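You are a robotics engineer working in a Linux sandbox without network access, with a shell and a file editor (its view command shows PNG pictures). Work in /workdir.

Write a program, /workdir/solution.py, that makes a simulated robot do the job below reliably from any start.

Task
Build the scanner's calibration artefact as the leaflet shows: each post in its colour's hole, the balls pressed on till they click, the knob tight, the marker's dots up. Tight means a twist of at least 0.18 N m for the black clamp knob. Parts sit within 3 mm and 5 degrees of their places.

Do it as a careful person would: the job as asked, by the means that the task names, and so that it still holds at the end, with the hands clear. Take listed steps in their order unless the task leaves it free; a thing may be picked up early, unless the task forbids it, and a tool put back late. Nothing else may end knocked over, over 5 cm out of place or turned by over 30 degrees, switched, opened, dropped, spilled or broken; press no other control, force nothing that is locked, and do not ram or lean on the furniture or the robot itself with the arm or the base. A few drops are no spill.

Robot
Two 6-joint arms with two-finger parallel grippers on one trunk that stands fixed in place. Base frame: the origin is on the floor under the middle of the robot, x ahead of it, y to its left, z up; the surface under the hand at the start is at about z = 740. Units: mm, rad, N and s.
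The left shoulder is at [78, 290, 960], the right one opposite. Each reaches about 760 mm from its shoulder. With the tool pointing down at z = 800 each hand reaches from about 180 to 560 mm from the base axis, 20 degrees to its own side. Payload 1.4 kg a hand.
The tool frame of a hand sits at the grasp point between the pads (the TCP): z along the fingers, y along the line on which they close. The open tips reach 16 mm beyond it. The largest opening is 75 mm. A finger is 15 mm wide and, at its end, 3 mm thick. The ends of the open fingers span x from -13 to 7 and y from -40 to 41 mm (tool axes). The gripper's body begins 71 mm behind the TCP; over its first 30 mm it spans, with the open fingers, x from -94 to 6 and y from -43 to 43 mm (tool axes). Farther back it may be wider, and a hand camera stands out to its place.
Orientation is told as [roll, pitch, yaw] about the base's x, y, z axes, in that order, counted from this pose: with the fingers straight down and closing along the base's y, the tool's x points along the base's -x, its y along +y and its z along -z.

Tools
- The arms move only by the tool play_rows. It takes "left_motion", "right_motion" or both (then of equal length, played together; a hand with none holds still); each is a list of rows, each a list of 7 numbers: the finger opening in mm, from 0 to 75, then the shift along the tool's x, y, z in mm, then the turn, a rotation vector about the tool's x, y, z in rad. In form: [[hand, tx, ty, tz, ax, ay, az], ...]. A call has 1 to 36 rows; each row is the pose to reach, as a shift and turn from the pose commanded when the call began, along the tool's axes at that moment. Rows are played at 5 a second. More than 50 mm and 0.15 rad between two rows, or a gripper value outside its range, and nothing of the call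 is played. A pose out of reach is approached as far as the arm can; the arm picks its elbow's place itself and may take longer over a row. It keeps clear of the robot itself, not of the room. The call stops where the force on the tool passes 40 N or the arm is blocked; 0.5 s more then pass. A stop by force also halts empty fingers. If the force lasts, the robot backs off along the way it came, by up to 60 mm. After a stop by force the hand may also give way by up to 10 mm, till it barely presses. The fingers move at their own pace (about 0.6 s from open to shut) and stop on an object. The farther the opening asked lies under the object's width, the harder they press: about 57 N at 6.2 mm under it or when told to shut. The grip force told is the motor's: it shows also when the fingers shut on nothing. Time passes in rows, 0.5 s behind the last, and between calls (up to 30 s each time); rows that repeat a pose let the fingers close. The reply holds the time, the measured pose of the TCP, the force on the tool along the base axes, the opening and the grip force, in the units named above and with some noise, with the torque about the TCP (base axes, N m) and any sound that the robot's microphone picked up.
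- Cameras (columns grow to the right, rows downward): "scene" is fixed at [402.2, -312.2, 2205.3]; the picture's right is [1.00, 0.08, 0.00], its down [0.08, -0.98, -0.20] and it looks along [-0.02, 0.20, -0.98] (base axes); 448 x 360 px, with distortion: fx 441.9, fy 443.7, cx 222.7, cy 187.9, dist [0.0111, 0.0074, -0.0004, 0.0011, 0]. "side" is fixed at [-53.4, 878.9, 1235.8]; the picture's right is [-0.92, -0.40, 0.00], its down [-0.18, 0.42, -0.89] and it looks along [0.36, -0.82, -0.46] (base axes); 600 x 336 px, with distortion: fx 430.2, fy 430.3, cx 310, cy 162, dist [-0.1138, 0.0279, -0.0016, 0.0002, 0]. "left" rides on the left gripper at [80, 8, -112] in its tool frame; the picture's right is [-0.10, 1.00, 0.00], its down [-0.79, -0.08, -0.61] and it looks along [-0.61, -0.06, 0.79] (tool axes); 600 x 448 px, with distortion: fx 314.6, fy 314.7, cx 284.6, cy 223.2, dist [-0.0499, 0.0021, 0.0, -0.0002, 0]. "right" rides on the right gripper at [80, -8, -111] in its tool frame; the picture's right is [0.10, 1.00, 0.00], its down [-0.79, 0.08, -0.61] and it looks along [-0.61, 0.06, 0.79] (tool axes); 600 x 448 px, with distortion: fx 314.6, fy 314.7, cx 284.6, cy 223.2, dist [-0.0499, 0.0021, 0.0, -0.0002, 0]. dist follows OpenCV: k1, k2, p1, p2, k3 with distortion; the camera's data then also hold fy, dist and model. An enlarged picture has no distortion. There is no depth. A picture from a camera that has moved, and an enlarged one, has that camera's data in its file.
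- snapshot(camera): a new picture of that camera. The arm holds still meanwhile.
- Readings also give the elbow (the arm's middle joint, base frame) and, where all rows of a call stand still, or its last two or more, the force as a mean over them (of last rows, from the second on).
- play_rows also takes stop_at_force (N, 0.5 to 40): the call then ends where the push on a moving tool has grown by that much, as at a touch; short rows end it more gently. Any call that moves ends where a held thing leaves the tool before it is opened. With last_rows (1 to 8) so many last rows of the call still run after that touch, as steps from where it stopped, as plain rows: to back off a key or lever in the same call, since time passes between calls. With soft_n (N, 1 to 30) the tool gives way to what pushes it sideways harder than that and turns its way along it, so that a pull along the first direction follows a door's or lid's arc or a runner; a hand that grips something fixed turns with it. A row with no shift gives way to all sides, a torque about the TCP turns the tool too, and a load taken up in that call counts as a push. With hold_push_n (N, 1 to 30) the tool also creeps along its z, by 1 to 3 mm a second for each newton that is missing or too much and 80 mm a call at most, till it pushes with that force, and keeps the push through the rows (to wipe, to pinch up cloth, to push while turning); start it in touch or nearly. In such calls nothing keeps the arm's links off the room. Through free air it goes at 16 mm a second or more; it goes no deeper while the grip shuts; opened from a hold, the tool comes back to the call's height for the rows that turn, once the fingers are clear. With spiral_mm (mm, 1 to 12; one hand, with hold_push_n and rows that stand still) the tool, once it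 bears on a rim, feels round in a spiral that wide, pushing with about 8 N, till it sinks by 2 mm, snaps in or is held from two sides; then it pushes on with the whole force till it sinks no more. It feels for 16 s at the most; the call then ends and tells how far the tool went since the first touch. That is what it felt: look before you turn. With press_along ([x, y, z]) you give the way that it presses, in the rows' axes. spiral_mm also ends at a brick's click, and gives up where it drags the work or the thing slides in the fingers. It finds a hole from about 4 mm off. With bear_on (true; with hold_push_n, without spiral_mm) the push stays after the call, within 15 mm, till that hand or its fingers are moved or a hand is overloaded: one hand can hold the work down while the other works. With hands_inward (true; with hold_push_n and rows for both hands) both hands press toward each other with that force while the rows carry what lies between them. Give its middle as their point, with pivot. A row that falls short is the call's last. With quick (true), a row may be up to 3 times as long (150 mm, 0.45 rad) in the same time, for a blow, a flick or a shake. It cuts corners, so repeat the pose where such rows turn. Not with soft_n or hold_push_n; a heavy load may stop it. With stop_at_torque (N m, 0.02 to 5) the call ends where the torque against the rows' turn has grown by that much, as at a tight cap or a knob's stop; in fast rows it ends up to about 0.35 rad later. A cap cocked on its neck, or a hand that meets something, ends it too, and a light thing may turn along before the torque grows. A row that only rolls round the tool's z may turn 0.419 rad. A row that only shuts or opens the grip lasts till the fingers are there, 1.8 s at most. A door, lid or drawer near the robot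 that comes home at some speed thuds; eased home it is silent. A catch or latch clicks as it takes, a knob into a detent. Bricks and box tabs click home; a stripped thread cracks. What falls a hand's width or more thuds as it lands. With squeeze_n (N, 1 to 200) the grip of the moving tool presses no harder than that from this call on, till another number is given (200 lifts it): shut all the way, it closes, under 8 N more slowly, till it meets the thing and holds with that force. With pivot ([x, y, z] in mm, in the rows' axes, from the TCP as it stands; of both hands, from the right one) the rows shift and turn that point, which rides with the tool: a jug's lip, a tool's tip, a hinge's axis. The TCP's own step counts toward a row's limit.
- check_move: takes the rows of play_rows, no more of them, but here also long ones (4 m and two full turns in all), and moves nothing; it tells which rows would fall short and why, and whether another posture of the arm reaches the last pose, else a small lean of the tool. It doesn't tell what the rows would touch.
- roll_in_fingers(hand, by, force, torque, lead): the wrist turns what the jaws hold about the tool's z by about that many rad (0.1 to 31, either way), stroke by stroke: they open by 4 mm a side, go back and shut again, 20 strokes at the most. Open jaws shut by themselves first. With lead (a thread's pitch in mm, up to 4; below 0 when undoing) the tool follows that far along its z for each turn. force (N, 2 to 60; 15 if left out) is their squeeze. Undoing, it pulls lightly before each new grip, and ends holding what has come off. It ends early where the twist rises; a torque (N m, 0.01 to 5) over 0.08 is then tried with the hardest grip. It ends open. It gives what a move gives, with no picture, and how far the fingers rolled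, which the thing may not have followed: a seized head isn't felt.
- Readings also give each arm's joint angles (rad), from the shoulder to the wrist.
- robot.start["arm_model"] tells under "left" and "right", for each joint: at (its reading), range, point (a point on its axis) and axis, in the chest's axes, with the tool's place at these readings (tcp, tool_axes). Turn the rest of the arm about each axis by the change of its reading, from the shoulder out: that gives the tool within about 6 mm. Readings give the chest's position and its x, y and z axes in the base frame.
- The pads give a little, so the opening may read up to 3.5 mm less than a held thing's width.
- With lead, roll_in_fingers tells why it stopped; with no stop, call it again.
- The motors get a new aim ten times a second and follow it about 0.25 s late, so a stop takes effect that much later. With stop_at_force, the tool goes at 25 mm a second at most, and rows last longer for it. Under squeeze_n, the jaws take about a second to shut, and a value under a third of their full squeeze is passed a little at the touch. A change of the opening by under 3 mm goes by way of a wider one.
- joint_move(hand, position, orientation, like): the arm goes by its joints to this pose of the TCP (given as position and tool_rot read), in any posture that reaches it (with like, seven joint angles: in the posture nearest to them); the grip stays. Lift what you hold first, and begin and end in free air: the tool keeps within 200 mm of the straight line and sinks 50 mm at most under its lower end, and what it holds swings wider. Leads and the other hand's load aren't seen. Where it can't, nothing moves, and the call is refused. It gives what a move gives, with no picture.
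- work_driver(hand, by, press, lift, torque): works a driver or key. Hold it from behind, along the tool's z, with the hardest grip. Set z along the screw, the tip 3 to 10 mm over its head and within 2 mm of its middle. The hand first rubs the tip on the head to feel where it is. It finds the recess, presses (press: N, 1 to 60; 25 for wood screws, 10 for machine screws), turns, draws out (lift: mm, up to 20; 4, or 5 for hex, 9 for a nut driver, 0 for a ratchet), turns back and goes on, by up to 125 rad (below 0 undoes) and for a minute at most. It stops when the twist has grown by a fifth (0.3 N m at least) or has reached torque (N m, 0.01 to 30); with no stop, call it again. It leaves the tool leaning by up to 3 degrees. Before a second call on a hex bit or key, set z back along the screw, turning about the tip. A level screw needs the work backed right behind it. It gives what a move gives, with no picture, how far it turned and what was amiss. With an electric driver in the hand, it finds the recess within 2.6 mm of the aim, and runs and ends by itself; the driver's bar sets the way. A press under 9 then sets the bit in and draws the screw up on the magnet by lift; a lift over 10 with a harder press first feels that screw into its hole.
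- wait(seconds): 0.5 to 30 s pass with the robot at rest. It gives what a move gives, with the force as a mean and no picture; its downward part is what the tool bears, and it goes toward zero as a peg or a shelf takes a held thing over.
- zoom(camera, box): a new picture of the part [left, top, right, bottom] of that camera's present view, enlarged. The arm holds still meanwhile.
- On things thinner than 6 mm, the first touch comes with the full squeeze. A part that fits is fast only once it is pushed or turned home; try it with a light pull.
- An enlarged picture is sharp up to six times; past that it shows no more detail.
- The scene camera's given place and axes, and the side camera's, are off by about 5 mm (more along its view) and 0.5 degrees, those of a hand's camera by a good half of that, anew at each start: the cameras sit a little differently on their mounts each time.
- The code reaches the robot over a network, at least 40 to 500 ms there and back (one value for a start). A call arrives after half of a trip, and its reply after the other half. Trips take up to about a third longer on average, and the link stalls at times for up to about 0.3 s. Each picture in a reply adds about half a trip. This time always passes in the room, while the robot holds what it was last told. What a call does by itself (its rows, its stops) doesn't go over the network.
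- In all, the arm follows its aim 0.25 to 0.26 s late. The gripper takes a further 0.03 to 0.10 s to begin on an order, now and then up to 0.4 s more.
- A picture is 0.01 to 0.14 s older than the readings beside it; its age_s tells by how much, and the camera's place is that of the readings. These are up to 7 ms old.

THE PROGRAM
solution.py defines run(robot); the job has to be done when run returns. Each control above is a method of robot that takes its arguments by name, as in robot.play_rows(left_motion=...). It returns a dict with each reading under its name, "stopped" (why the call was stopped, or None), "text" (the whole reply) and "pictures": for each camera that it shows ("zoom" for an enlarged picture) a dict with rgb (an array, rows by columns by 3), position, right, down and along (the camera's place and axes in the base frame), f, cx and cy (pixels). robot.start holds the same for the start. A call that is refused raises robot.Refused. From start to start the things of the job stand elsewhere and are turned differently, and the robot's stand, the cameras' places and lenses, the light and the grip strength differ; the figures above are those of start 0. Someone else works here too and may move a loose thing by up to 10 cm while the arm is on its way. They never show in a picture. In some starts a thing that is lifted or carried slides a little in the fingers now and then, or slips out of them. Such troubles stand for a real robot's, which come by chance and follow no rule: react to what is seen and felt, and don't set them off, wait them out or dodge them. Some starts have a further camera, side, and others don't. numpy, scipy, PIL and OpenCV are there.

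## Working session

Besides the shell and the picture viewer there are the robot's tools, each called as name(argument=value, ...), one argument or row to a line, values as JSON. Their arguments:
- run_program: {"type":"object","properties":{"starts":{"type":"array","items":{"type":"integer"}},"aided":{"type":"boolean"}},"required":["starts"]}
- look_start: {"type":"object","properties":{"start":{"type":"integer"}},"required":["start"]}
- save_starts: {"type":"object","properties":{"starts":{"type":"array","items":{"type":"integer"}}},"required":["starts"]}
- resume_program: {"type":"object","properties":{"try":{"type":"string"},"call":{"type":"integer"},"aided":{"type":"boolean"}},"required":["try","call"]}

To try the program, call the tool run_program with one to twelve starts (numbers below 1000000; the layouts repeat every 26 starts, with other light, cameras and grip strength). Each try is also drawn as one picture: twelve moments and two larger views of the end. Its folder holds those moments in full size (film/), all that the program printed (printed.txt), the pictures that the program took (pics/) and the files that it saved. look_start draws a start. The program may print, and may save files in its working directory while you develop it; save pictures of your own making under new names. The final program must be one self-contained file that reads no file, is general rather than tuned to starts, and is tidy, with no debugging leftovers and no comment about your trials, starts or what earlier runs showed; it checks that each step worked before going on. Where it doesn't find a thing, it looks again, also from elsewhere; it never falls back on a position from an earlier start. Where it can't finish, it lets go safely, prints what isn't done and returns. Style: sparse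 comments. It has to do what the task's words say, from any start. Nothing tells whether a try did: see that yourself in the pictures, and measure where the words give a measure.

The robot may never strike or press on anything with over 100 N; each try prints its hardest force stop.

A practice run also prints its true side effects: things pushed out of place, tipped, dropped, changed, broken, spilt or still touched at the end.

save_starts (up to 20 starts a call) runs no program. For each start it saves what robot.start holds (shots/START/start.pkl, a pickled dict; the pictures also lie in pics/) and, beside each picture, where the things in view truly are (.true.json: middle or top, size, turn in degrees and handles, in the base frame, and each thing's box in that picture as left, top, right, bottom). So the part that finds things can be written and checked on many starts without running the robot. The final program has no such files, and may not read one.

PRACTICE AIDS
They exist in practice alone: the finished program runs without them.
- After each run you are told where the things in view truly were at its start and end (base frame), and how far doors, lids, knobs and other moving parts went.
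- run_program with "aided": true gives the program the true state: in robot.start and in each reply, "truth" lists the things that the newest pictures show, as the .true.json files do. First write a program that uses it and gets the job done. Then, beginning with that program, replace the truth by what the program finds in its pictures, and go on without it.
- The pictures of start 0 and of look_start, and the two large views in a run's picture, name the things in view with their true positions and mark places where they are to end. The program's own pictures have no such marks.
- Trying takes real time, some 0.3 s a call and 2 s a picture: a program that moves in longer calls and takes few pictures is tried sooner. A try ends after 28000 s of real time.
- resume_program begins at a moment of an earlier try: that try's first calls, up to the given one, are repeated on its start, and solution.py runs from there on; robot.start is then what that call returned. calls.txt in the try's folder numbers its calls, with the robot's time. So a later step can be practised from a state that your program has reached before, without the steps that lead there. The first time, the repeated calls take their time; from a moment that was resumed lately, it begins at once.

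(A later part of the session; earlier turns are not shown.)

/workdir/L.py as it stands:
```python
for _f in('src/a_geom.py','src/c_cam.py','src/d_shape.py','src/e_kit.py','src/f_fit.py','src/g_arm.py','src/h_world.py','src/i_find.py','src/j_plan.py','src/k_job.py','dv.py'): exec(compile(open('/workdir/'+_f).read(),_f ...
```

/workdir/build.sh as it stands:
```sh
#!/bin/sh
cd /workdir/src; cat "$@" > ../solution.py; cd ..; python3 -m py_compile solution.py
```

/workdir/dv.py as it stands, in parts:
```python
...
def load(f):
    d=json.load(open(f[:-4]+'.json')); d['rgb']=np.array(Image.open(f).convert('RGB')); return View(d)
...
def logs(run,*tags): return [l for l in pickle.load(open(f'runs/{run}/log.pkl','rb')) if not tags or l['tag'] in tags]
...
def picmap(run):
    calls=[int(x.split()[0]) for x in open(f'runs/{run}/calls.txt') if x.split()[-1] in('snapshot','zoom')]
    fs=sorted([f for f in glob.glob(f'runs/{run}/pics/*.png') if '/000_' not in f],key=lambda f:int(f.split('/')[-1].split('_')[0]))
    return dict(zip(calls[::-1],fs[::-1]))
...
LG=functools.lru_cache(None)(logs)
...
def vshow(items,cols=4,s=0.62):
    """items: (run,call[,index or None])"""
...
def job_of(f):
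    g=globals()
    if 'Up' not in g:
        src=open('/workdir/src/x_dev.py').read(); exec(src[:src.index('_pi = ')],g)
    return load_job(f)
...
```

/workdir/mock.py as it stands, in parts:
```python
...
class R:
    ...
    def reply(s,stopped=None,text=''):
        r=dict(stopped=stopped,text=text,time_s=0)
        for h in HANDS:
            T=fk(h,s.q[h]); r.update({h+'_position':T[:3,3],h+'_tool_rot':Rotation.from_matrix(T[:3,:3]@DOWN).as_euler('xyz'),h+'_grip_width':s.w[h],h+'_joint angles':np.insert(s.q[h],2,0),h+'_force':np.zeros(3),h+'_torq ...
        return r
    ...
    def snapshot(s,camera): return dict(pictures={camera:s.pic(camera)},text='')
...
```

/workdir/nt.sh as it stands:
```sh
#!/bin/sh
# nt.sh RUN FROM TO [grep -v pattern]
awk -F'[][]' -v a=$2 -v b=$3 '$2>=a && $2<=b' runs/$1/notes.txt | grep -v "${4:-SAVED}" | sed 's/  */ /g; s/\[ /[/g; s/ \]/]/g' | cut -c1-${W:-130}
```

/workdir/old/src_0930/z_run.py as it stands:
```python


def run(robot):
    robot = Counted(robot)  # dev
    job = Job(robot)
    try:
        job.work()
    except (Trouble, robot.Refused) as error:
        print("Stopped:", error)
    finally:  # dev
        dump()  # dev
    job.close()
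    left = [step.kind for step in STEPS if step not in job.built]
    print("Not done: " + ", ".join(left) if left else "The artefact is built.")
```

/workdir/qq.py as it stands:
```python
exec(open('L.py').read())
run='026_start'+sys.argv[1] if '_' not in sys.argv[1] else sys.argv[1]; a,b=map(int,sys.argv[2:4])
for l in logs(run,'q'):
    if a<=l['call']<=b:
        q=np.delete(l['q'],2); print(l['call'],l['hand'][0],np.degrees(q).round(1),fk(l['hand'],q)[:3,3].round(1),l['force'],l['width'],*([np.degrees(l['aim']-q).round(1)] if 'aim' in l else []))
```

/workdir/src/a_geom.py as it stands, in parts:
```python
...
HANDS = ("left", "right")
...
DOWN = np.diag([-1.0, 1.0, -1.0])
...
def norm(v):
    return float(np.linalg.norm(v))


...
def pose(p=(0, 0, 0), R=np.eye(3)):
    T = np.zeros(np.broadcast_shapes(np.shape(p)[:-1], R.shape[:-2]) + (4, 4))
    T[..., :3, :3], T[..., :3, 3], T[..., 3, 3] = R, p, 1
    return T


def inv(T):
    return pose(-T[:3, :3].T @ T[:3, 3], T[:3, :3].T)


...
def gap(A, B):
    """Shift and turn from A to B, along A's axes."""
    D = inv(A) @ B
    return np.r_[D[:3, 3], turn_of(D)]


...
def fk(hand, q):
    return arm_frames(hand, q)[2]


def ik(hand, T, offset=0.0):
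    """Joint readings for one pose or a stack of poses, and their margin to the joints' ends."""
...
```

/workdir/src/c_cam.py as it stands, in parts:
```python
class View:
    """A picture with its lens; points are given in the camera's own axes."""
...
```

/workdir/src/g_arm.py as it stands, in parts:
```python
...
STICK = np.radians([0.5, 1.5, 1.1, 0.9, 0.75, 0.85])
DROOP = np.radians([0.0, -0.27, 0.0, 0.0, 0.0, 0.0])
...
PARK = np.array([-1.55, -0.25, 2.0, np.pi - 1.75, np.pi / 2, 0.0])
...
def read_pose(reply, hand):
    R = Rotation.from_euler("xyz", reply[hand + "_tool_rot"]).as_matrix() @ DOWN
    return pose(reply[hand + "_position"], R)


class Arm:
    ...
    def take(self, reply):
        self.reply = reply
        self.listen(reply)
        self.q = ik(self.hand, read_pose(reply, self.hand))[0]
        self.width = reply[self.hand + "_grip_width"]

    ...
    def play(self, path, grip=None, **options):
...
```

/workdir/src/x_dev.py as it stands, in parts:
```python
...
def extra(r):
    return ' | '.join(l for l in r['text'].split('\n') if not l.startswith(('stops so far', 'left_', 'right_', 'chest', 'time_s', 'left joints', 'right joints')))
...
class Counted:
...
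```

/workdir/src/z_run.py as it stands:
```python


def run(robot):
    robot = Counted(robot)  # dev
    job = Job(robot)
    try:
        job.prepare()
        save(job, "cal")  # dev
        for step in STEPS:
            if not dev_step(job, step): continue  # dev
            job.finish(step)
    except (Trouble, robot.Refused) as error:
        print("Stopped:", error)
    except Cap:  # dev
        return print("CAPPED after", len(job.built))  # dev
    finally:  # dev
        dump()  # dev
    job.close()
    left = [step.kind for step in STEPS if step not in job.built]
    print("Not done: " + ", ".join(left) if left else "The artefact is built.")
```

```bash
cd /workdir && python3 qq.py 1 217 290 | sed 's/  */ /g' | awk 'NR<8 || NR>26' | head -50; python3 - <<'E'
exec(open('L.py').read())
for f in ('026_start1/done1','026_start1/trouble216','026_start1/trouble290','026_start2/trouble383'):
    j=job_of(f)
    for a in j.arms: print(f,a.hand,np.degrees(a.lag[1]),np.degrees(a.lag[-1]),np.degrees(a.offset))
E
```

```text
217 r [ 36.9 64.6 56.5 36.8 112.3 37.8] [528.2 3.8 764.7] [7.9, 3.4, 2.0] 51.9
218 r [ 36.7 64.4 56.5 37.9 113.2 37.6] [527.4 -2.3 765.8] [-0.7, -1.6, 0.7] 65.8
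219 r [ 37.7 60.6 55.5 43.8 113.3 37.5] [516.5 0.8 800.6] [-0.8, -2.0, -3.5] 65.8
220 r [ 36.1 63.6 46.9 53.8 104.1 38.7] [503.9 6.5 805.4] [-12.5, -8.7, -0.5] 43.8
222 r [ 35.5 67.6 41.3 55.3 103.9 38.6] [513.8 7.7 795.6] [-12.9, -8.4, 0.6] 43.8
223 r [ 34.3 67.7 42. 54.9 102.9 38.6] [517. -0.5 791.2] [-14.0, -8.9, 0.5] 43.8
224 r [ 34.6 67.4 40.6 55.8 103.1 38.6] [518.7 3.3 800.7] [-1.9, -0.6, -4.1] 43.8
246 r [ 33.9 69.5 43.8 49.5 103. 37.8] [526.4 0.2 769.2] [-10.5, -6.4, 2.8] 47.8
248 r [ 33.9 69.5 43.8 50. 103.1 37.8] [524.7 -1.2 768.9] [-3.8, -0.8, 1.4] 47.8
249 r [ 33.7 69.5 44.2 50.4 103. 37.8] [522.7 -5. 766.7] [-8.1, -4.7, 1.9] 47.8
250 r [ 33.7 69.5 44.4 50.7 103.1 37.8] [520.9 -6.4 765.4] [-12.1, -7.8, 1.2] 47.8
251 r [ 34.2 68.6 47. 48.4 103.2 37.8] [518.2 -2.7 762.5] [12.2, 7.4, 2.2] 47.7
252 r [ 34.6 67.6 49.1 46.7 104.6 37.8] [518.1 -3.2 762.5] [10.0, 5.9, 3.4] 47.7
253 r [ 34.9 67.6 49.3 45.8 104.8 37.9] [519.3 0.4 762.2] [8.0, 6.0, 2.6] 33.5
254 r [ 35.8 65.1 47.8 51.4 104.9 37.8] [508.2 2.7 789.3] [-1.5, -1.3, -4.4] 33.5
256 r [ 25.6 19. 112.9 38.4 75.5 -58.4] [ 370.6 -145.2 845.9] [4.5, 4.4, -0.6] 33.5
257 r [ 23.8 17.6 111.6 36.9 74.7 -59.6] [ 390.8 -146.3 860.7] [-1.0, 0.4, -3.7] 33.5
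260 r [ 24.5 17.7 117.5 30.9 74.2 -59.5] [ 377. -145.7 837.3] [3.0, -0.3, 0.8] 33.5
261 r [ 24.2 17.7 115.6 30.8 74.4 -59.6] [ 389.7 -143.1 845.9] [-4.0, -1.0, -2.9] 33.5
262 r [ 24.7 18.8 116.6 30.6 74.3 -59.5] [ 381.1 -143. 835.2] [0.8, -0.8, 2.9] 33.5
263 r [ 25.3 18.7 117.6 30.4 75. -58.5] [ 374.3 -143.8 831.3] [3.7, 0.6, 0.7] 33.5
264 r [ 25.9 18.7 118.3 29.1 75.8 -57.7] [ 374. -142.3 829. ] [5.6, 0.3, 2.4] 33.5
265 r [ 26.4 18.4 118.8 28.5 76.7 -57.8] [ 374.2 -141.8 829.1] [3.1, -0.7, 4.2] 33.5
266 r [ 27. 18.1 119. 28.2 77.8 -57.7] [ 374.3 -141.3 829.9] [3.5, 0.1, 4.4] 33.5
267 r [ 27.6 17.9 119.3 27.7 79. -56.7] [ 374.1 -140.7 830.3] [3.4, -0.3, 4.0] 33.5
268 r [ 28.2 17.7 119.4 27.5 80.1 -56.6] [ 374.2 -140.2 831. ] [4.8, -0.2, 5.6] 33.5
269 r [ 28.9 17.6 119.5 27.4 81.5 -56.6] [ 374.2 -140.1 831.5] [3.6, 0.7, 4.5] 33.5
270 r [ 29.7 17.5 119.6 27.2 83. -55.5] [ 373.8 -139.3 832.3] [4.0, 0.8, 5.0] 33.5
271 r [ 30.4 17.4 119.7 27. 84.3 -55.5] [ 373.8 -138.4 832.6] [3.2, 1.3, 3.3] 33.5
274 r [ 31.4 13.2 120.8 26.2 84.5 -55.4] [ 375.4 -131.1 853.1] [6.2, 2.0, -1.5] 33.5
275 r [ 24.9 13.2 115.2 32.6 74.8 -59.2] [ 390.5 -138.6 873.5] [-4.9, -0.1, -3.1] 33.5
276 r [ 25.6 13.2 116.1 30.5 74.8 -59.1] [ 391.7 -133.1 871.4] [4.3, 0.5, 1.2] 33.5
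277 r [ 24.8 13.2 117. 32.5 74.8 -59.2] [ 381.5 -143.6 864.8] [1.1, 1.4, -0.3] 33.5
278 r [ 25.4 13.2 115.4 30.8 74.9 -59.2] [ 395. -133.4 874.5] [-3.3, -1.9, -3.7] 33.5
279 r [ 26. 18.9 116.5 30.5 74.7 -59.1] [ 378.5 -136.3 835. ] [1.1, -0.8, 3.9] 33.5
280 r [ 26.7 18.8 117.7 29.4 78. -58. ] [ 377.4 -142.5 830.9] [3.1, 1.1, -0.2] 33.5
281 r [ 27.2 18.7 118. 29. 78.5 -57.3] [ 376.2 -140.9 830.5] [4.1, 0.4, 3.6] 33.5
282 r [ 27.8 18.5 118.2 28.7 79.5 -57.2] [ 376. -140.4 830.8] [2.7, -0.8, 4.8] 33.5
283 r [ 28.3 18.2 118.7 28. 80.4 -57.2] [ 375.8 -139.8 830.8] [2.9, -0.4, 3.8] 33.5
284 r [ 29. 18. 118.9 27.8 81.3 -56.5] [ 374.9 -138.2 831.6] [4.6, 1.9, 4.0] 33.5
285 r [ 29.7 17.8 119.2 27.4 82.7 -56.5] [ 375.1 -137.9 831.9] [1.6, 0.7, 5.0] 33.5
286 r [ 30.4 17.8 119.2 27.3 83.8 -55.4] [ 374.2 -136.5 832.2] [3.4, 1.8, 4.4] 33.5
287 r [ 31.1 17.7 119.3 27.2 85.2 -55.4] [ 373.9 -136.4 832.9] [3.0, 1.8, 4.1] 33.5
288 r [ 31.9 17.5 119.6 26.8 86.7 -55.4] [ 374. -135.7 833.8] [5.2, 1.5, 3.5] 33.5
026_start1/done1 left [0.5  1.23 0.73 1.23 0.8  0.86] [-0.45 -1.77 -0.93 -1.33 -0.87 -0.79] [ 0.63  0.93  0.37 -1.37 -0.62  2.54]
026_start1/done1 right [0.5  1.23 1.1  0.9  0.75 0.85] [-0.5  -1.77 -1.1  -0.9  -0.75 -0.85] [-0.59  1.47 -0.74  2.11 -1.31  1.41]
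026_start1/trouble216 left [0.5  1.23 0.73 1.23 0.8  0.86] [-0.45 -1.77 -0.93 -1.33 -0.87 -0.79] [ 0.63  0.93  0.37 -1.37 -0.62  2.54]
026_start1/trouble216 right [0.5  1.23 1.1  1.44 0.75 0.85] [-0.8  -1.77 -1.76 -0.9  -0.75 -0.85] [-0.57  1.23 -0.74  2.33 -1.31  1.43]
026_start1/trouble290 left [0.5  1.23 0.73 1.23 0.8  0.86] [-0.45 -1.77 -0.93 -1.33 -0.87 -0.79] [ 0.63  0.93  0.37 -1.37 -0.62  2.54]
026_start1/trouble290 right [0.5  1.23 0.94 2.25 1.61 0.79] [-1.47 -1.77 -2.92 -0.82 -0.94 -0.76] [-0.6   1.61 -0.98  2.24 -1.14  1.47]
026_start2/trouble383 left [0.78 1.23 0.84 0.87 1.14 0.72] [-0.51 -1.77 -0.7  -1.44 -1.9  -1.36] [ 0.21  1.85 -0.74 -8.34 -1.02  4.06]
026_start2/trouble383 right [0.5  1.23 1.1  0.9  0.75 0.85] [-0.5  -1.77 -1.1  -0.9  -0.75 -0.85] [-0.07  0.83 -0.31 -0.04 -0.95 -0.64]
```

```bash
cd /workdir && grep -n "sync\|joint_move" old/src_0930/*.py src/[a-k]_*.py | cut -c1-170; grep -n -A8 "def prepare\|def run" old/src_0930/k_job.py old/src_0930/z_run.py | cut -c1-150 | head -50
```

```text
old/src_0930/e8.py:19:            a.sync(a.solve(shifted(goal, [0, 0, 45]) @ inv(H))); say('sync', a, shifted(goal, [0, 0, 45]) @ inv(H))
old/src_0930/g_arm.py:108:        self.sync()
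old/src_0930/g_arm.py:122:    def sync(self):
old/src_0930/g_arm.py:126:        self.take(self.robot.joint_move(hand=self.hand, position=T[:3, 3].tolist(), orientation=rot.tolist(),
src/g_arm.py:111:        self.sync()
src/g_arm.py:113:    def sync(self):
src/g_arm.py:118:        self.take(self.robot.joint_move(hand=self.hand, position=T[:3, 3].tolist(), orientation=rot.tolist(),
old/src_0930/z_run.py:3:def run(robot):
old/src_0930/z_run.py-4-    robot = Counted(robot)  # dev
old/src_0930/z_run.py-5-    job = Job(robot)
old/src_0930/z_run.py-6-    try:
old/src_0930/z_run.py-7-        job.work()
old/src_0930/z_run.py-8-    except (Trouble, robot.Refused) as error:
old/src_0930/z_run.py-9-        print("Stopped:", error)
old/src_0930/z_run.py-10-    finally:  # dev
old/src_0930/z_run.py-11-        dump()  # dev
```

```bash
cd /workdir && python3 - <<'E'
exec(open('L.py').read())
for s in (13,9,4):
    run=f'026_start{s}'; j=job_of(run+'/cal'); Q={l['call']:l for l in logs(run,'q')}; out={h:[] for h in HANDS}
    for c,f in picmap(run).items():
        if c-1 in Q and c>40:
            d=json.load(open(f[:-4]+'.json')); h=Q[c-1]['hand']
            T=pose(d['position'],Rotation.from_matrix(np.array([d['right'],d['down'],d['along']]).T).as_matrix())
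            eye=[e for a,e in j.eyes.items() if a.hand==h][0]; q=np.delete(Q[c-1]['q'],2)
            g=gap(fk(h,q),T@eye.told)*[1,1,1,57.3,57.3,57.3]
            if norm(g[:3])<10: out[h].append(np.r_[g,np.degrees(ik(h,T@eye.told)[0]-q)])
    for h in HANDS:
        a=np.array(out[h]); print(s,h,len(a),'\n  mean',a.mean(0),'\n  sd  ',a.std(0))
print(open(picmap(run)[c][:-4]+'.json').read())
st=pickle.load(open('shots/13/start.pkl','rb')); print(st['left_position'],st['left_tool_rot'],{k:v for k,v in st['pictures']['left'].items() if k!='rgb'})
E
```

```text
13 left 197 
  mean [-0.47  0.23  0.28  0.01 -0.05 -0.07 -0.02  0.12 -0.2   0.04 -0.02  0.05] 
  sd   [0.47 0.38 0.29 0.04 0.06 0.05 0.04 0.12 0.23 0.12 0.04 0.05]
13 right 52 
  mean [ 0.11 -0.35  0.38 -0.03  0.06 -0.02 -0.03  0.16 -0.21  0.12 -0.03 -0.06] 
  sd   [0.48 0.46 0.29 0.07 0.06 0.06 0.06 0.14 0.28 0.19 0.04 0.09]
9 left 184 
  mean [-0.1   0.2   0.38 -0.03 -0.05 -0.04 -0.01  0.13 -0.19  0.02 -0.    0.03] 
  sd   [0.67 0.56 0.37 0.07 0.08 0.06 0.07 0.22 0.45 0.27 0.06 0.06]
9 right 40 
  mean [-0.03 -0.64  0.48 -0.09  0.07 -0.06  0.07 -0.37  0.8  -0.4   0.06  0.01] 
  sd   [0.63 0.4  0.53 0.1  0.06 0.07 0.05 1.47 2.99 1.6  0.06 0.1 ]
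4 left 168 
  mean [ 0.24  0.2   0.24 -0.02  0.05  0.01 -0.02  0.05 -0.04  0.04  0.01 -0.03] 
  sd   [0.47 0.38 0.3  0.05 0.07 0.04 0.05 0.06 0.1  0.07 0.04 0.05]
4 right 110 
  mean [-0.66  0.01 -0.18 -0.01 -0.07  0.04  0.02 -0.07  0.06 -0.05 -0.06  0.07] 
  sd   [0.51 0.51 0.34 0.05 0.08 0.05 0.08 0.07 0.15 0.09 0.04 0.08]
{"position": [679.0, 236.5, 2187.6], "right": [-0.6743, 0.7385, 0.0], "down": [0.7045, 0.6432, -0.2999], "along": [-0.2214, -0.2022, -0.954], "f": 493.4, "cx": 222.7, "cy": 187.9, "fy": 495.4, "dist": [0.0111, 0.0074, -0.0004, 0.0011, 0], "model": "radial", "age_s": 0.031}
[291.5, 268.4, 1023.1] [0.0, -0.007, -0.005] {'position': array([ 210.8,  275.9, 1134.7]), 'right': array([0.1 , 0.99, 0.  ]), 'down': array([ 0.78, -0.08,  0.62]), 'along': array([ 0.61, -0.06, -0.79]), 'f': 314.6, 'cx': 284.6, 'cy': 223.2, 'fy': 314.7, 'dist': array([-0.05,  0.  ,  0.  , -0.  ,  0.  ]), 'model': 'radial', 'age_s': 0.04}
```

```bash
cd /workdir && cat > src/e22.py <<'E'
def run(robot):
    robot = Counted(robot)
    def probe(arm, tag):
        aim = arm.aim.copy(); r = []
        for s in (1, -1):
            arm.play([aim + s * k * STICK for k in (3, 3, 2, 1, 0, 0)]); r.append(arm.q)
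        print(tag, arm.hand[0], 'desync', np.degrees((r[0] + r[1]) / 2 - aim + DROOP), 'band', np.degrees(r[0] - r[1]) / 2)
    def jm(arm, q):
        T = fk(arm.hand, q); rot = Rotation.from_matrix(T[:3, :3] @ DOWN).as_euler("xyz"); t, q0 = arm.reply['time_s'], arm.q
        arm.take(robot.joint_move(hand=arm.hand, position=T[:3, 3].tolist(), orientation=rot.tolist(), like=np.insert(q, 2, 0.0).tolist())); arm.aim = np.array(q)
        print('  jm', round(arm.reply['time_s'] - t, 1), np.degrees(arm.q - q0), extra(arm.reply))
    arms = [Arm(robot, h) for h in HANDS]
    for arm in arms:
        h = arm.hand
        told = inv(View(robot.start['pictures'][h]).T) @ read_pose(robot.start, h)
        probe(arm, 'start')
        arm.play([PARK] * 3); probe(arm, 'park')
        far = np.radians([35.4, 60, 47.8, 47.9, 100, 30])
        arm.play([np.r_[0, PARK[1:]], np.radians([20, 20, 90, 60, 90, 0]), far - [0, .25, 0, 0, 0, 0]]); probe(arm, 'far')
        for k in range(2):
            A = read_pose(arm.reply, h); P = View(robot.snapshot(camera=h)['pictures'][h]).T @ told
            B = read_pose(robot.wait(seconds=1), h); C = read_pose(robot.wait(seconds=1), h)
            print('  creep', gap(A, B)[:3], gap(B, C)[:3], 'pic', gap(B, P) * [1, 1, 1, 57, 57, 57])
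            arm.play([arm.aim + 3 * STICK, arm.aim])
        jm(arm, arm.aim); probe(arm, 'synced'); jm(arm, arm.aim); jm(arm, arm.q + DROOP)
        arm.play([np.r_[0, PARK[1:]], PARK, PARK]); probe(arm, 'park')
E
./build.sh $(cat lib.txt) e22.py
```

```text
(no output)
```

run_program(
  starts=[1],
  aided=true,
)

```text
start 1: the program ran to its end; ended at 93 s after 48 calls; force stops 0; side effects: none; picture: runs/027_start1/film.png
truly, at the start (base frame, mm): artefact base middle [349.0, -60.0, 775.0], turned -97.0 degrees; long post middle [486.0, 278.0, 796.0], turned -90.0 degrees; medium post middle [486.0, 353.0, 785.0], turned -90.0 degrees; short post middle [395.0, 324.0, 774.0], turned 38.0 degrees; medium post middle [486.0, 203.0, 785.0], turned -90.0 degrees; short post middle [269.0, 203.0, 774.0], turned -47.0 degrees; large step block middle [291.0, 366.0, 754.0], turned 88.0 degrees; medium step block middle [548.0, 224.0, 753.0], turned 112.0 degrees; small step block middle [543.0, -9.0, 746.0], turned 172.0 degrees; dot marker block middle [359.0, -414.0, 759.0], turned -93.0 degrees; reference ball middle [390.0, -315.0, 766.0], turned 156.0 degrees; reference ball middle [238.0, -337.0, 758.0], turned 26.0 degrees; reference ball middle [530.0, -158.0, 755.0], turned 59.0 degrees; reference ball middle [582.0, -336.0, 758.0], turned 101.0 degrees; reference ball middle [644.0, -349.0, 758.0], turned -6.0 degrees; black clamp knob middle [402.0, 103.0, 752.0], turned 173.0 degrees
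truly, at the end (base frame, mm): artefact base middle [349.0, -60.0, 775.0], turned -97.0 degrees; long post middle [486.0, 278.0, 796.0], turned -90.0 degrees; medium post middle [486.0, 353.0, 785.0], turned -90.0 degrees; short post middle [395.0, 324.0, 774.0], turned 38.0 degrees; medium post middle [486.0, 203.0, 785.0], turned -90.0 degrees; short post middle [269.0, 203.0, 774.0], turned -47.0 degrees; large step block middle [291.0, 366.0, 754.0], turned 88.0 degrees; medium step block middle [548.0, 224.0, 753.0], turned 112.0 degrees; small step block middle [543.0, -9.0, 746.0], turned 172.0 degrees; dot marker block middle [359.0, -414.0, 759.0], turned -93.0 degrees; reference ball middle [390.0, -315.0, 766.0], turned 156.0 degrees; reference ball middle [238.0, -337.0, 758.0], turned 26.0 degrees; reference ball middle [530.0, -158.0, 755.0], turned 59.0 degrees; reference ball middle [582.0, -336.0, 758.0], turned 101.0 degrees; reference ball middle [644.0, -349.0, 758.0], turned -6.0 degrees; black clamp knob middle [402.0, 103.0, 752.0], turned 173.0 degrees
start l desync [ 0.12 -0.03  0.07 -0.12  0.16  0.16] band [0.35 0.89 0.92 0.66 0.55 0.69]
park l desync [ 0.24 -0.14  0.08  0.06  0.08  0.19] band [0.57 0.48 0.92 0.74 0.68 0.92]
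far l desync [ 0.01  0.08  0.75 -0.08 -0.08 -0.08] band [0.51 1.43 0.77 0.82 0.7  0.82]
  creep [0.14 0.01 0.01] [ 0.13 -0.05  0.17] pic [-0.22 -0.12  0.15 -0.03 -0.05  0.01]
  creep [-1.54 -0.34 -1.7 ] [-0.53 -0.06 -0.24] pic [ 0.9  -0.2   0.78 -0.05  0.08  0.03]
  jm 0.8 [-0.07  0.05 -0.16  0.04 -0.14 -0.07] 
synced l desync [-0.02  0.08 -0.08  0.17  0.02 -0.11] band [0.46 1.65 0.68 1.08 0.76 0.84]
  jm 0.8 [ 0.01 -0.17  0.81 -0.36  0.1   0.02] 
  jm 0.8 [-0.03  0.2  -0.56  0.42  0.03  0.09] 
park l desync [ 0.26 -0.27  0.01  0.2   0.11  0.35] band [0.55 0.67 0.78 0.77 0.64 0.86]
start r desync [-0.13 -0.35  0.44 -0.13 -0.07 -0.17] band [0.62 1.04 0.95 0.73 1.03 0.78]
park r desync [ 0.07 -0.07 -0.05  0.28  0.15 -0.02] band [0.41 0.48 1.11 0.96 0.74 0.55]
far r desync [ 0.03 -0.1   0.53 -0.18 -0.18 -0.01] band [0.4  1.79 0.63 1.05 0.82 0.66]
  creep [0.34 0.02 0.26] [ 0.33 -0.08  0.23] pic [-0.67 -0.21 -0.41  0.08 -0.05  0.08]
  creep [-2.66  1.26 -1.61] [-0.45 -0.03 -0.31] pic [ 1.46 -0.77  0.62  0.18  0.16  0.03]
  jm 0.8 [-0.01  0.01 -0.06 -0.07 -0.02 -0.15] 
synced r desync [-0.06 -0.4   0.99 -0.27 -0.09  0.07] band [0.49 1.65 0.93 1.1  0.92 0.76]
  jm 0.8 [ 0.01  0.01  0.04 -0.04  0.01  0.01] 
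  jm 0.7 [-0.1  -0.03 -0.08  0.06 -0.09  0.  ] 
park r desync [-0.03 -0.07  0.11 -0.05  0.03 -0.23] band [0.37 0.43 1.27 0.74 0.75 0.57]
```

```bash
cd /workdir && W=150 ./nt.sh 026_start1 30 38 | grep -v found | cut -c1-140; for s in 0 3 4 5 13 14; do echo "== $s"; awk '/STEP 3/{p=1} /STEP 4/{p=0} p' runs/026_start$s/notes.txt | grep -E "plan|touch|pecked|TROUBLE|turning|stroke" | sed 's/  */ /g; s/\[ /[/g; s/stopped in row.*hand): //; s/; the commanded.*//; s/(array//' | awk '{ if ($2=="stroke") printf "s%d%s ", $3, ($NF=="None"?"":"!"); else if ($2=="pecked") printf "%s(%s) ", $1, $NF; else if ($2=="touch") printf "t%s,%s,%s; ", $6,$7,$5; else print $0}' | cut -c1-900; echo; done; python3 - <<'E'
exec(open('L.py').read())
vshow([('026_start13',c) for c in (289,293,318,344)],4,0.62)
E
```

```text
[33] CREPT [0.99 0.11 0.04]
[33] sight grey block 0.65 [6.26 0.54 -3.78] [-1.21 -1.03 0.51]
[36] reply play_rows stopped in row 6 (left hand): the force on the tool passed its limit at 40 N (the readings are from after the stop); th
[37] CREPT [1.1 0.07 -0.07]
[37] sight grey block 0.52 [1.02 -0.1 1.8] [-0.09 -0.22 -0.63]
[37] TROUBLE Lost('the grey block is not between the fingers') [([293.0, 366.0, 754.0], 88.0, 0)]
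== 0
[329] plan knob 1.00 2.53 left True ([218., 136., 754.]), -6)
[365](-4.16]) t[0.48,1.31,0.00; [391](-2.76]) t[0.11,-0.11,-3.91; [418](-5.36]) [422] turning left [72. -144. 6.]
s215 s216 s215 s215 s215 s215 s215 s215 s215 s215 s15! s29! 

== 3
[206] plan knob 1.00 2.20 left True ([424., 459., 754.]), 24)
[211] plan knob 1.00 2.16 left True ([419., 466., 752.]), 23)
[258](-1.93]) t[-0.04,0.91,0.00; [284](0.07]) t[0.52,-1.,-2.55; [320](-1.12]) t[-0.38,-0.37,-0.81; [337](1.05]) t[1.5,-0.08,-2.10; [378](-0.51]) t[-0.91,-0.2,-0.67; [414](]) t[0.12,-2.09,-2.05; [448](-0.24]) t[1.78,0.74,-0.66; [471](-0.55]) t[-0.64,-0.01,-0.98; [496](-0.06]) t[2.,-1.38,-2.22; [529](]) [533] turning right [138. -78. 6.]

== 4
[349] plan knob 1.00 7.49 left True ([536., 211., 766.]), 36)
[406](-0.88]) t[0.54,-0.95,0.00; [424](-0.05]) t[0.3,-0.14,0.09; [461](-0.35]) t[0.33,0.56,-1.33; [481](1.37]) t[1.09,-0.81,-0.68; [493](-0.28]) t[-0.99,0.66,0.65; [518](0.05]) t[0.34,-1.54,-1.00; [533](-0.77]) t[1.16,1.09,0.58; [553](-0.11]) t[-0.83,-1.39,-1.40; [594](-0.97]) t[2.04,-1.07,0.10; [621](-2.58]) t[0.14,0.74,0.92; [624] TROUBLE Trouble('the knob does not go in') [([522.0, -97.0, 824.0], -145.0, 2)]
[650](0.43]) t[0.44,0.04,-3.62; 

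== 5
[304] plan knob 1.00 1.36 left True ([330., 473., 754.]), 18)
[340](-6.22]) [344] turning right [144. -72. 12.]
s215 s215 s215 s215 s215 s215 s215 s215 s215 s215 s42! s2! 

== 13
[240] plan knob 1.00 2.69 left True ([400., 347., 762.]), 24)
[242] plan knob 1.00 2.37 left True ([393., 354., 761.]), 23)
[292](-0.52]) t[0.38,-0.75,0.00; [317](0.14]) t[-0.31,-0.46,-1.23; [343](0.99]) t[-0.21,-0.3,-1.75; [360](1.29]) t[1.41,-0.69,-0.83; [398](]) t[1.16,-0.38,0.67; [434](-0.58]) t[4.2,-3.52,4.21; [478](]) t[0.39,1.69,4.93; [502](-0.55]) t[-1.29,-0.53,2.48; [514](-6.86]) [518] turning right [96. -30. 36.]
s125 s125 s125 s125 s126 

== 14
[227] plan knob 1.00 8.02 left True ([533., 354., 754.]), 42)
[277](-0.87]) t[0.2,0.29,0.00; [300](-0.29]) t[0.68,-0.19,-1.18; [330](]) t[0.47,-0.19,0.02; [355](-1.87]) t[0.96,0.67,-0.35; [384](-6.65]) [388] turning right [102. -60. 24.]
s161 s161 s161 s161 s161 s161 s161 s161 s161 s161 s161 s161 s161 s103! s3! 
```

View /workdir/v/a.png

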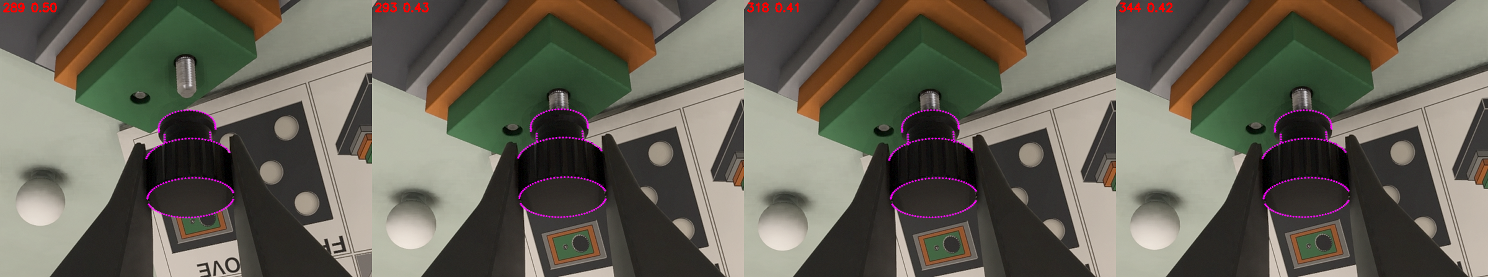

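```bash
cd /workdir && cat > pk.py <<'E'
import re,sys,glob,collections
import numpy as np
S=collections.defaultdict(list)
for f in sorted(glob.glob(f'/workdir/runs/{sys.argv[1]}_*/notes.txt')):
    st=f.split('start')[1].split('/')[0]; cur=None; looks=0
    for l in open(f):
        w=l.split()
        if len(w)<2: continue
        if w[1]=='STEP': cur=[]; S[w[4] if w[4] in('block','post') else w[3]].append((st,int(w[2]),cur)); looks=0
        if cur is None: continue
        if w[1]=='aim': looks+=1
        if w[1]=='pecked': cur.append(f'{looks}'); looks=0
        if w[1]=='touch': cur[-1]+='x'
        if w[1]=='IN' : cur[-1:]=[''.join(cur[-1:])+('' if w[-1]=='True' else '?')]
        if w[1]=='TROUBLE': cur.append('T'); looks=0
        if w[1]=='put': cur.append('R')
for k,v in S.items(): print(k,' | '.join(f"{s}.{i}:"+re.sub(r'(T,){2,}T?',lambda m:'T*%d,'%m.group(0).count('T'),','.join(c)) for s,i,c in v))
E
python3 pk.py 026
```

```text
block 0.0:T,4 | 0.1:T*2,R,5x,6 | 0.2:3 | 1.0:T,6 | 1.1:6 | 1.2:T*4,R,T*2,R,T*2,R,T,R | 10.0:R,3x,5 | 10.1:T*19, | 13.0:6 | 13.1:4 | 13.2:R,5 | 14.0:R,6 | 14.1:6 | 14.2:6 | 18.0:3 | 18.1:T*16, | 19.0:6 | 19.1:T*7, | 2.0:4x,5x,6x,6x,5x,6 | 2.1:T*4,R,T*2,R,T*2,R,R,T,R | 3.0:6 | 3.1:5 | 3.2:6 | 4.0:R,6x,6 | 4.1:5x,6x,3 | 4.2:6 | 5.0:R,6?,4x,6 | 5.1:6 | 5.2:4 | 9.0:6 | 9.1:T,R,6?,T,R,6?,T,R
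knob 0.3:4x,3x,4 | 13.3:6x,5x,4x,3x,5x,6x,6x,3x,2 | 14.3:6x,6x,6x,4x,5 | 3.3:6x,3x,6x,2x,6x,6x,6x,4x,5x,6 | 4.3:5x,3x,6x,4x,2x,4x,3x,3x,6x,5x,T,4x,R | 5.3:4
marker 0.4:R,T*4,R,T,R,T,R,T*2,R | 1.4:T*2,R,T,6 | 10.4:3x,3 | 13.4:6 | 14.4:T*10,R,T,R,R | 18.4:T*2,6x,6x,6x,R | 19.4:R,R,R,R,R,R,6x,6x,3x,5x,3x,4x,4x,5x,R | 2.4:T,4x,3x,5x,6x,6x,3x,6x,2x,4x,6x,T,R,R | 3.4:T,6x,6 | 4.4:3x,3 | 5.4:T*6,6x,6x,6 | 9.4:R,6x,5
post 0.5:T*6, | 1.5:2x,2 | 1.6:2 | 1.7:3x,5x,5 | 1.8:5 | 1.9:3 | 10.5:3 | 10.6:T,T | 13.5:6 | 13.6:5x,3x,3 | 13.7:T,4x,3x,6x,4 | 13.8:T*2,3 | 13.9:3x,3 | 14.5:T | 18.5:T,6x,6 | 18.6:T*3, | 19.5:3x,6x,3 | 19.6:2x,4x,6x,6x,6x,6x,6x | 2.5:T*2,R,T*2,R,3x,3 | 2.6:T*4,R,T*10, | 3.5:3x,6 | 3.6:T*10, | 3.7: | 4.5:3x,6x,4 | 4.6:5x,3x,4x,4 | 4.7:4x,6x,3x,2x,4 | 4.8:5x,4 | 4.9:4x,3 | 5.5:5x,6 | 5.6:4 | 5.7:5x,4 | 5.8:4,T | 5.9:6 | 9.5:3x,2x,3x,3x,4 | 9.6:4x,5 | 9.7:6x,6 | 9.8:5 | 9.9:6x,6x,5x,6x,6x,T,6,R
ball 1.10:T*2,R,T*2,R,2,T*5,R | 1.11:T | 13.10:4 | 13.11:3 | 13.12:4 | 13.13:5 | 13.14:2 | 4.10:6 | 4.11:5 | 4.12:6 | 4.13: | 5.10:T,3 | 5.11:T*2,5 | 5.12: | 9.10:T*7,
```

```bash
cd /workdir && cat > pk2.py <<'E'
import re,sys,glob
num=lambda s:[float(x) for x in re.findall(r'-?[\d.]+',s)]
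for st in sys.argv[3:]:
    out='';on=False
    for l in open(f'/workdir/runs/{sys.argv[1]}_start{st}/notes.txt'):
        w=l.split()
        if len(w)<2: continue
        if w[1]=='STEP':
            on=sys.argv[2] in l
            if on: out+=f'\n{st}.{w[2]} '
        if not on: continue
        if w[1]=='plan': lean=w[-1][:-1]+('L' if 'left' in l else 'R')
        if w[1]=='shut': out+=f'<{lean}> '
        if w[1]=='pecked': out+='%s(%.1f %.1f %.1f)'%(w[0],*num(l.split('pecked')[1]))
        if w[1]=='touch': v=num(l.split('touch')[1]); out+='t(%.1f %.1f) lv%.1f d%.1f; '%(v[3],v[4],v[0],v[2])
        if w[1]=='IN': out+=' IN(%.1f %.1f %.1f)'%tuple(num(l.split('PLACE?')[1])[:3])
    print(out,end='')
print()
E
python3 pk2.py 026 post 4 9 19 13 | cut -c1-520; python3 pk2.py 026 marker 2 19 4| cut -c1-700
```

```text
4.5 <12L> [793](-0.8 0.9 -3.4)t(-1.3 1.5) lv-1.5 d0.0; [835](-0.4 -1.0 -2.8)t(-0.7 -0.4) lv-2.7 d-1.7; [858](-1.3 1.2 -7.1) IN(-0.9 0.4 0.3)
4.6 <12L> [903](-0.2 0.1 -0.5)t(-0.5 0.5) lv1.4 d-4.8; [930](0.9 -0.7 0.5)t(1.2 -0.9) lv2.0 d-3.3; [954](0.7 -0.9 1.1)t(0.8 -0.7) lv0.7 d-1.0; [984](-0.5 0.1 -6.8) IN(0.2 -0.1 -0.2)
4.7 <30L> [1032](-0.3 -0.2 -3.5)t(0.9 -0.3) lv-7.0 d-0.3; [1074](0.2 -0.5 -1.5)t(0.8 0.2) lv-2.0 d-0.3; [1091](-1.8 0.3 -2.5)t(-0.7 0.5) lv-0.9 d-3.3; [1109](0.7 -1.3 -0.1)t(1.9 -0.9) lv1.2 d-4.5; [1135](-1.8 0.7 -5.4) IN(-2.3 1.1 0.9)
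4.8 <12L> [1189](1.3 -0.7 1.7)t(1.6 -1.0) lv2.0 d-2.7; [1211](-1.1 0.5 -5.8) IN(-0.8 -0.1 0.8)
4.9 <18L> [1251](-0.5 1.0 -3.6)t(-0.8 1.1) lv-2.2 d-0.4; [1271](-1.3 0.6 -4.8) IN(-2.9 0.4 0.7)
9.5 <18L> [611](-1.7 -0.3 -2.7)t(-0.7 -0.2) lv-2.1 d0.0; [627](-0.2 0.7 -3.1)t(-0.9 0.5) lv-2.9 d-2.5; [651](0.4 -0.8 1.2)t(0.5 -0.3) lv0.6 d-6.0; [669](0.2 -0.5 -0.9)t(1.1 -0.2) lv0.1 d-5.2; [691](-2.8 1.1 -6.0) IN(-1.4 0.3 0.7)
9.6 <12L> [746](1.9 -0.5 3.3)t(2.4 -0.8) lv3.0 d-5.0; [775](-1.3 0.7 -7.4) IN(-1.3 -0.1 1.2)
9.7 <30L> [849](-1.7 0.2 -0.7)t(-0.8 -0.2) lv-1.4 d-1.6; [902](-3.0 1.0 -5.5) IN(-3.7 0.1 1.7)
9.8 <18L> [957](-2.9 1.2 -5.0) IN(-2.6 -0.0 1.4)
9.9 <29L> [1034](-7.4 2.1 -0.3)t(-9.3 3.5) lv0.7 d-3.7; [1079](-7.6 0.7 0.7)t(-6.1 1.4) lv0.4 d-2.8; [1105](-7.6 1.6 0.7)t(-6.8 1.9) lv0.1 d-2.2; [1139](-5.6 1.4 -1.1)t(-4.3 1.2) lv-0.0 d-2.1; [1197](-7.7 3.5 -1.3)t(-5.6 2.8) lv0.1 d-2.1; [1298](-5.5 1.0 0.1)
19.5 <24R> [803](-1.4 -0.4 -1.7)t(-0.8 0.1) lv-1.1 d0.0; [835](0.7 0.1 -1.2)t(0.5 0.5) lv-2.2 d-1.4; [850](-1.6 -1.2 -4.5) IN(-0.8 -1.0 1.1)
19.6 <36L> [894](-0.9 1.3 -1.3)t(-0.3 0.6) lv0.2 d-4.2; [936](0.8 -0.2 1.9)t(1.9 -0.3) lv1.3 d-3.9; [985](0.3 0.7 -0.5)t(2.8 1.6) lv0.5 d-2.0; [1019](-0.1 -0.4 -0.1)t(1.1 0.5) lv-0.7 d-1.2; [1051](-2.8 0.4 -3.0)t(-0.9 1.2) lv-3.3 d-2.3; [1089](0.0 -1.3 1.7)t(1.1 -1.8) lv1.5 d-6.0; [1118](0.9 0.8 0.8)t(2.4 0.9) lv1.0 d-3.6; 
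13.5 <13L> [677](-1.5 -0.7 -9.2) IN(-1.4 -0.2 -1.4)
13.6 <1L> [732](-0.6 -0.2 -3.3)t(-0.2 -0.1) lv-3.7 d0.0; [754](-1.4 -0.1 -2.8)t(-0.9 0.1) lv-3.2 d-3.6; [770](-2.1 0.6 -7.8) IN(-0.7 -1.4 -0.6)
13.7 <12L> [840](0.9 -1.6 3.4)t(1.4 -1.1) lv4.0 d-6.0; [857](0.5 -0.8 2.8)t(1.3 -0.2) lv2.2 d-1.3; [895](-0.5 -0.0 -1.3)t(-0.0 -0.9) lv-1.5 d1.1; [925](-2.5 0.2 -7.9) IN(-1.3 0.5 -0.6)
13.8 <10L> [1022](-2.4 0.5 -8.6) IN(-1.5 -0.0 2.1)
13.9 <13L> [1069](-1.3 1.0 -3.5)t(-1.1 0.9) lv-2.3 d-0.5; [1086](-1.6 0.5 -5.5) IN(-3.7 0.5 0.8)

2.4 <23R> <24R> [720](0.3 0.0 -0.6)t(-0.0 -0.6) lv-0.8 d0.0; [738](-0.5 0.4 -1.7)t(-0.1 -0.2) lv-0.2 d-1.1; [767](0.5 -0.3 -0.2)t(0.2 -0.2) lv-0.3 d-1.4; [796](1.0 0.6 -0.7)t(1.6 0.1) lv-0.1 d-1.8; [823](-0.9 0.5 -0.8)t(-0.4 0.0) lv-0.1 d-2.0; [846](0.6 -0.8 -0.1)t(0.2 -0.5) lv-0.0 d-2.1; [872](-0.0 1.2 -1.1)t(0.6 0.6) lv-0.1 d-2.1; [884](-0.8 0.0 0.3)t(-0.7 -0.0) lv0.2 d-2.3; [907](1.4 -1.1 -1.2)t(2.0 -0.5) lv0.3 d-2.0; [950](-1.3 2.3 -1.4)t(-0.6 1.5) lv-0.5 d-1.6; <30R> 
19.4 <17R> <30L> <30L> <30L> <30L> <30L> <30L> [588](-0.5 -1.1 -1.3)t(0.0 -0.8) lv-1.1 d0.0; [621](-0.9 -0.7 -2.9)t(-0.6 0.3) lv-3.3 d-1.6; [643](0.3 -0.6 1.5)t(2.1 -0.2) lv1.3 d-6.0; [670](0.9 -0.9 1.1)t(1.6 -0.7) lv1.1 d-4.0; [685](-1.3 -0.5 -2.9)t(0.5 0.4) lv-4.6 d-2.4; [709](0.6 -2.3 1.7)t(1.0 -1.5) lv1.9 d-6.0; [735](1.1 0.2 1.0)t(2.0 0.3) lv0.7 d-3.3; [763](-1.4 -0.1 -3.4)t(1.7 0.4) lv-5.4 d-2.4; 
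4.4 <12R> [722](-0.9 0.8 -3.6)t(0.2 0.6) lv-2.5 d0.0; [738](-1.7 0.4 -6.0) IN(0.1 -1.4 2.4)
```

```bash
cd /workdir && W=130 ./nt.sh 026_start2 736 769 "CREPT" | tail -14; python3 - <<'E'
exec(open('L.py').read())
vshow([('026_start2',765,None),('026_start2',768),('026_start2',824),('026_start19',622),('026_start19',686),('026_start18',[l['calls'][0] for l in LG('026_start18') if l.get('kind')=='marker' and l['calls'][0]<700][-1]),('026_start19',102),('026_start19',106,None)],4,0.62)
E
```

```text
[749] aim [-1.98 0.01 -5.25] [0.12 1.24 -1.4 1.23 0.08 0.29]
[755] held 0.53 [0.03 0.21 -0.02 0.51 -0.03 -0.06]
[756] base 0.50 [-0.37 1.62 1.28 0.14 -0.65 0.39]
[756] aim [-3.16 -2.02 -12.47] [0.21 0.64 1.61 -1.67 0.66 0.21]
[762] held 0.55 [-0.03 0.01 0.01 0.02 0. -0.01]
[763] base 0.55 [-1.54 1.32 -0.59 0.1 -0.45 0.43]
[763] aim [-3.22 -0.29 -7.83] [0.19 0.69 0.38 -0.34 0.16 0.22]
[765] held 0.55 [0.01 0.02 0.01 0. -0.01 -0.02]
[766] base 0.55 [-1.02 1.17 0.05 0.13 -0.47 0.4]
[766] aim [-2.23 -1.17 -7.69] [0.18 0.73 0.3 -0.36 0.5 0.2]
[767] pecked [0.49 -0.3 -0.24]
[768] held 0.49 [-0.01 -0.28 -0.19 0.12 0.03 0.09]
[769] base 0.56 [-0.71 0.78 0.03 0.03 -0.49 0.33]
[769] touch -0.27 0.54 -1.42 [0.25 -0.19 6.73]
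```

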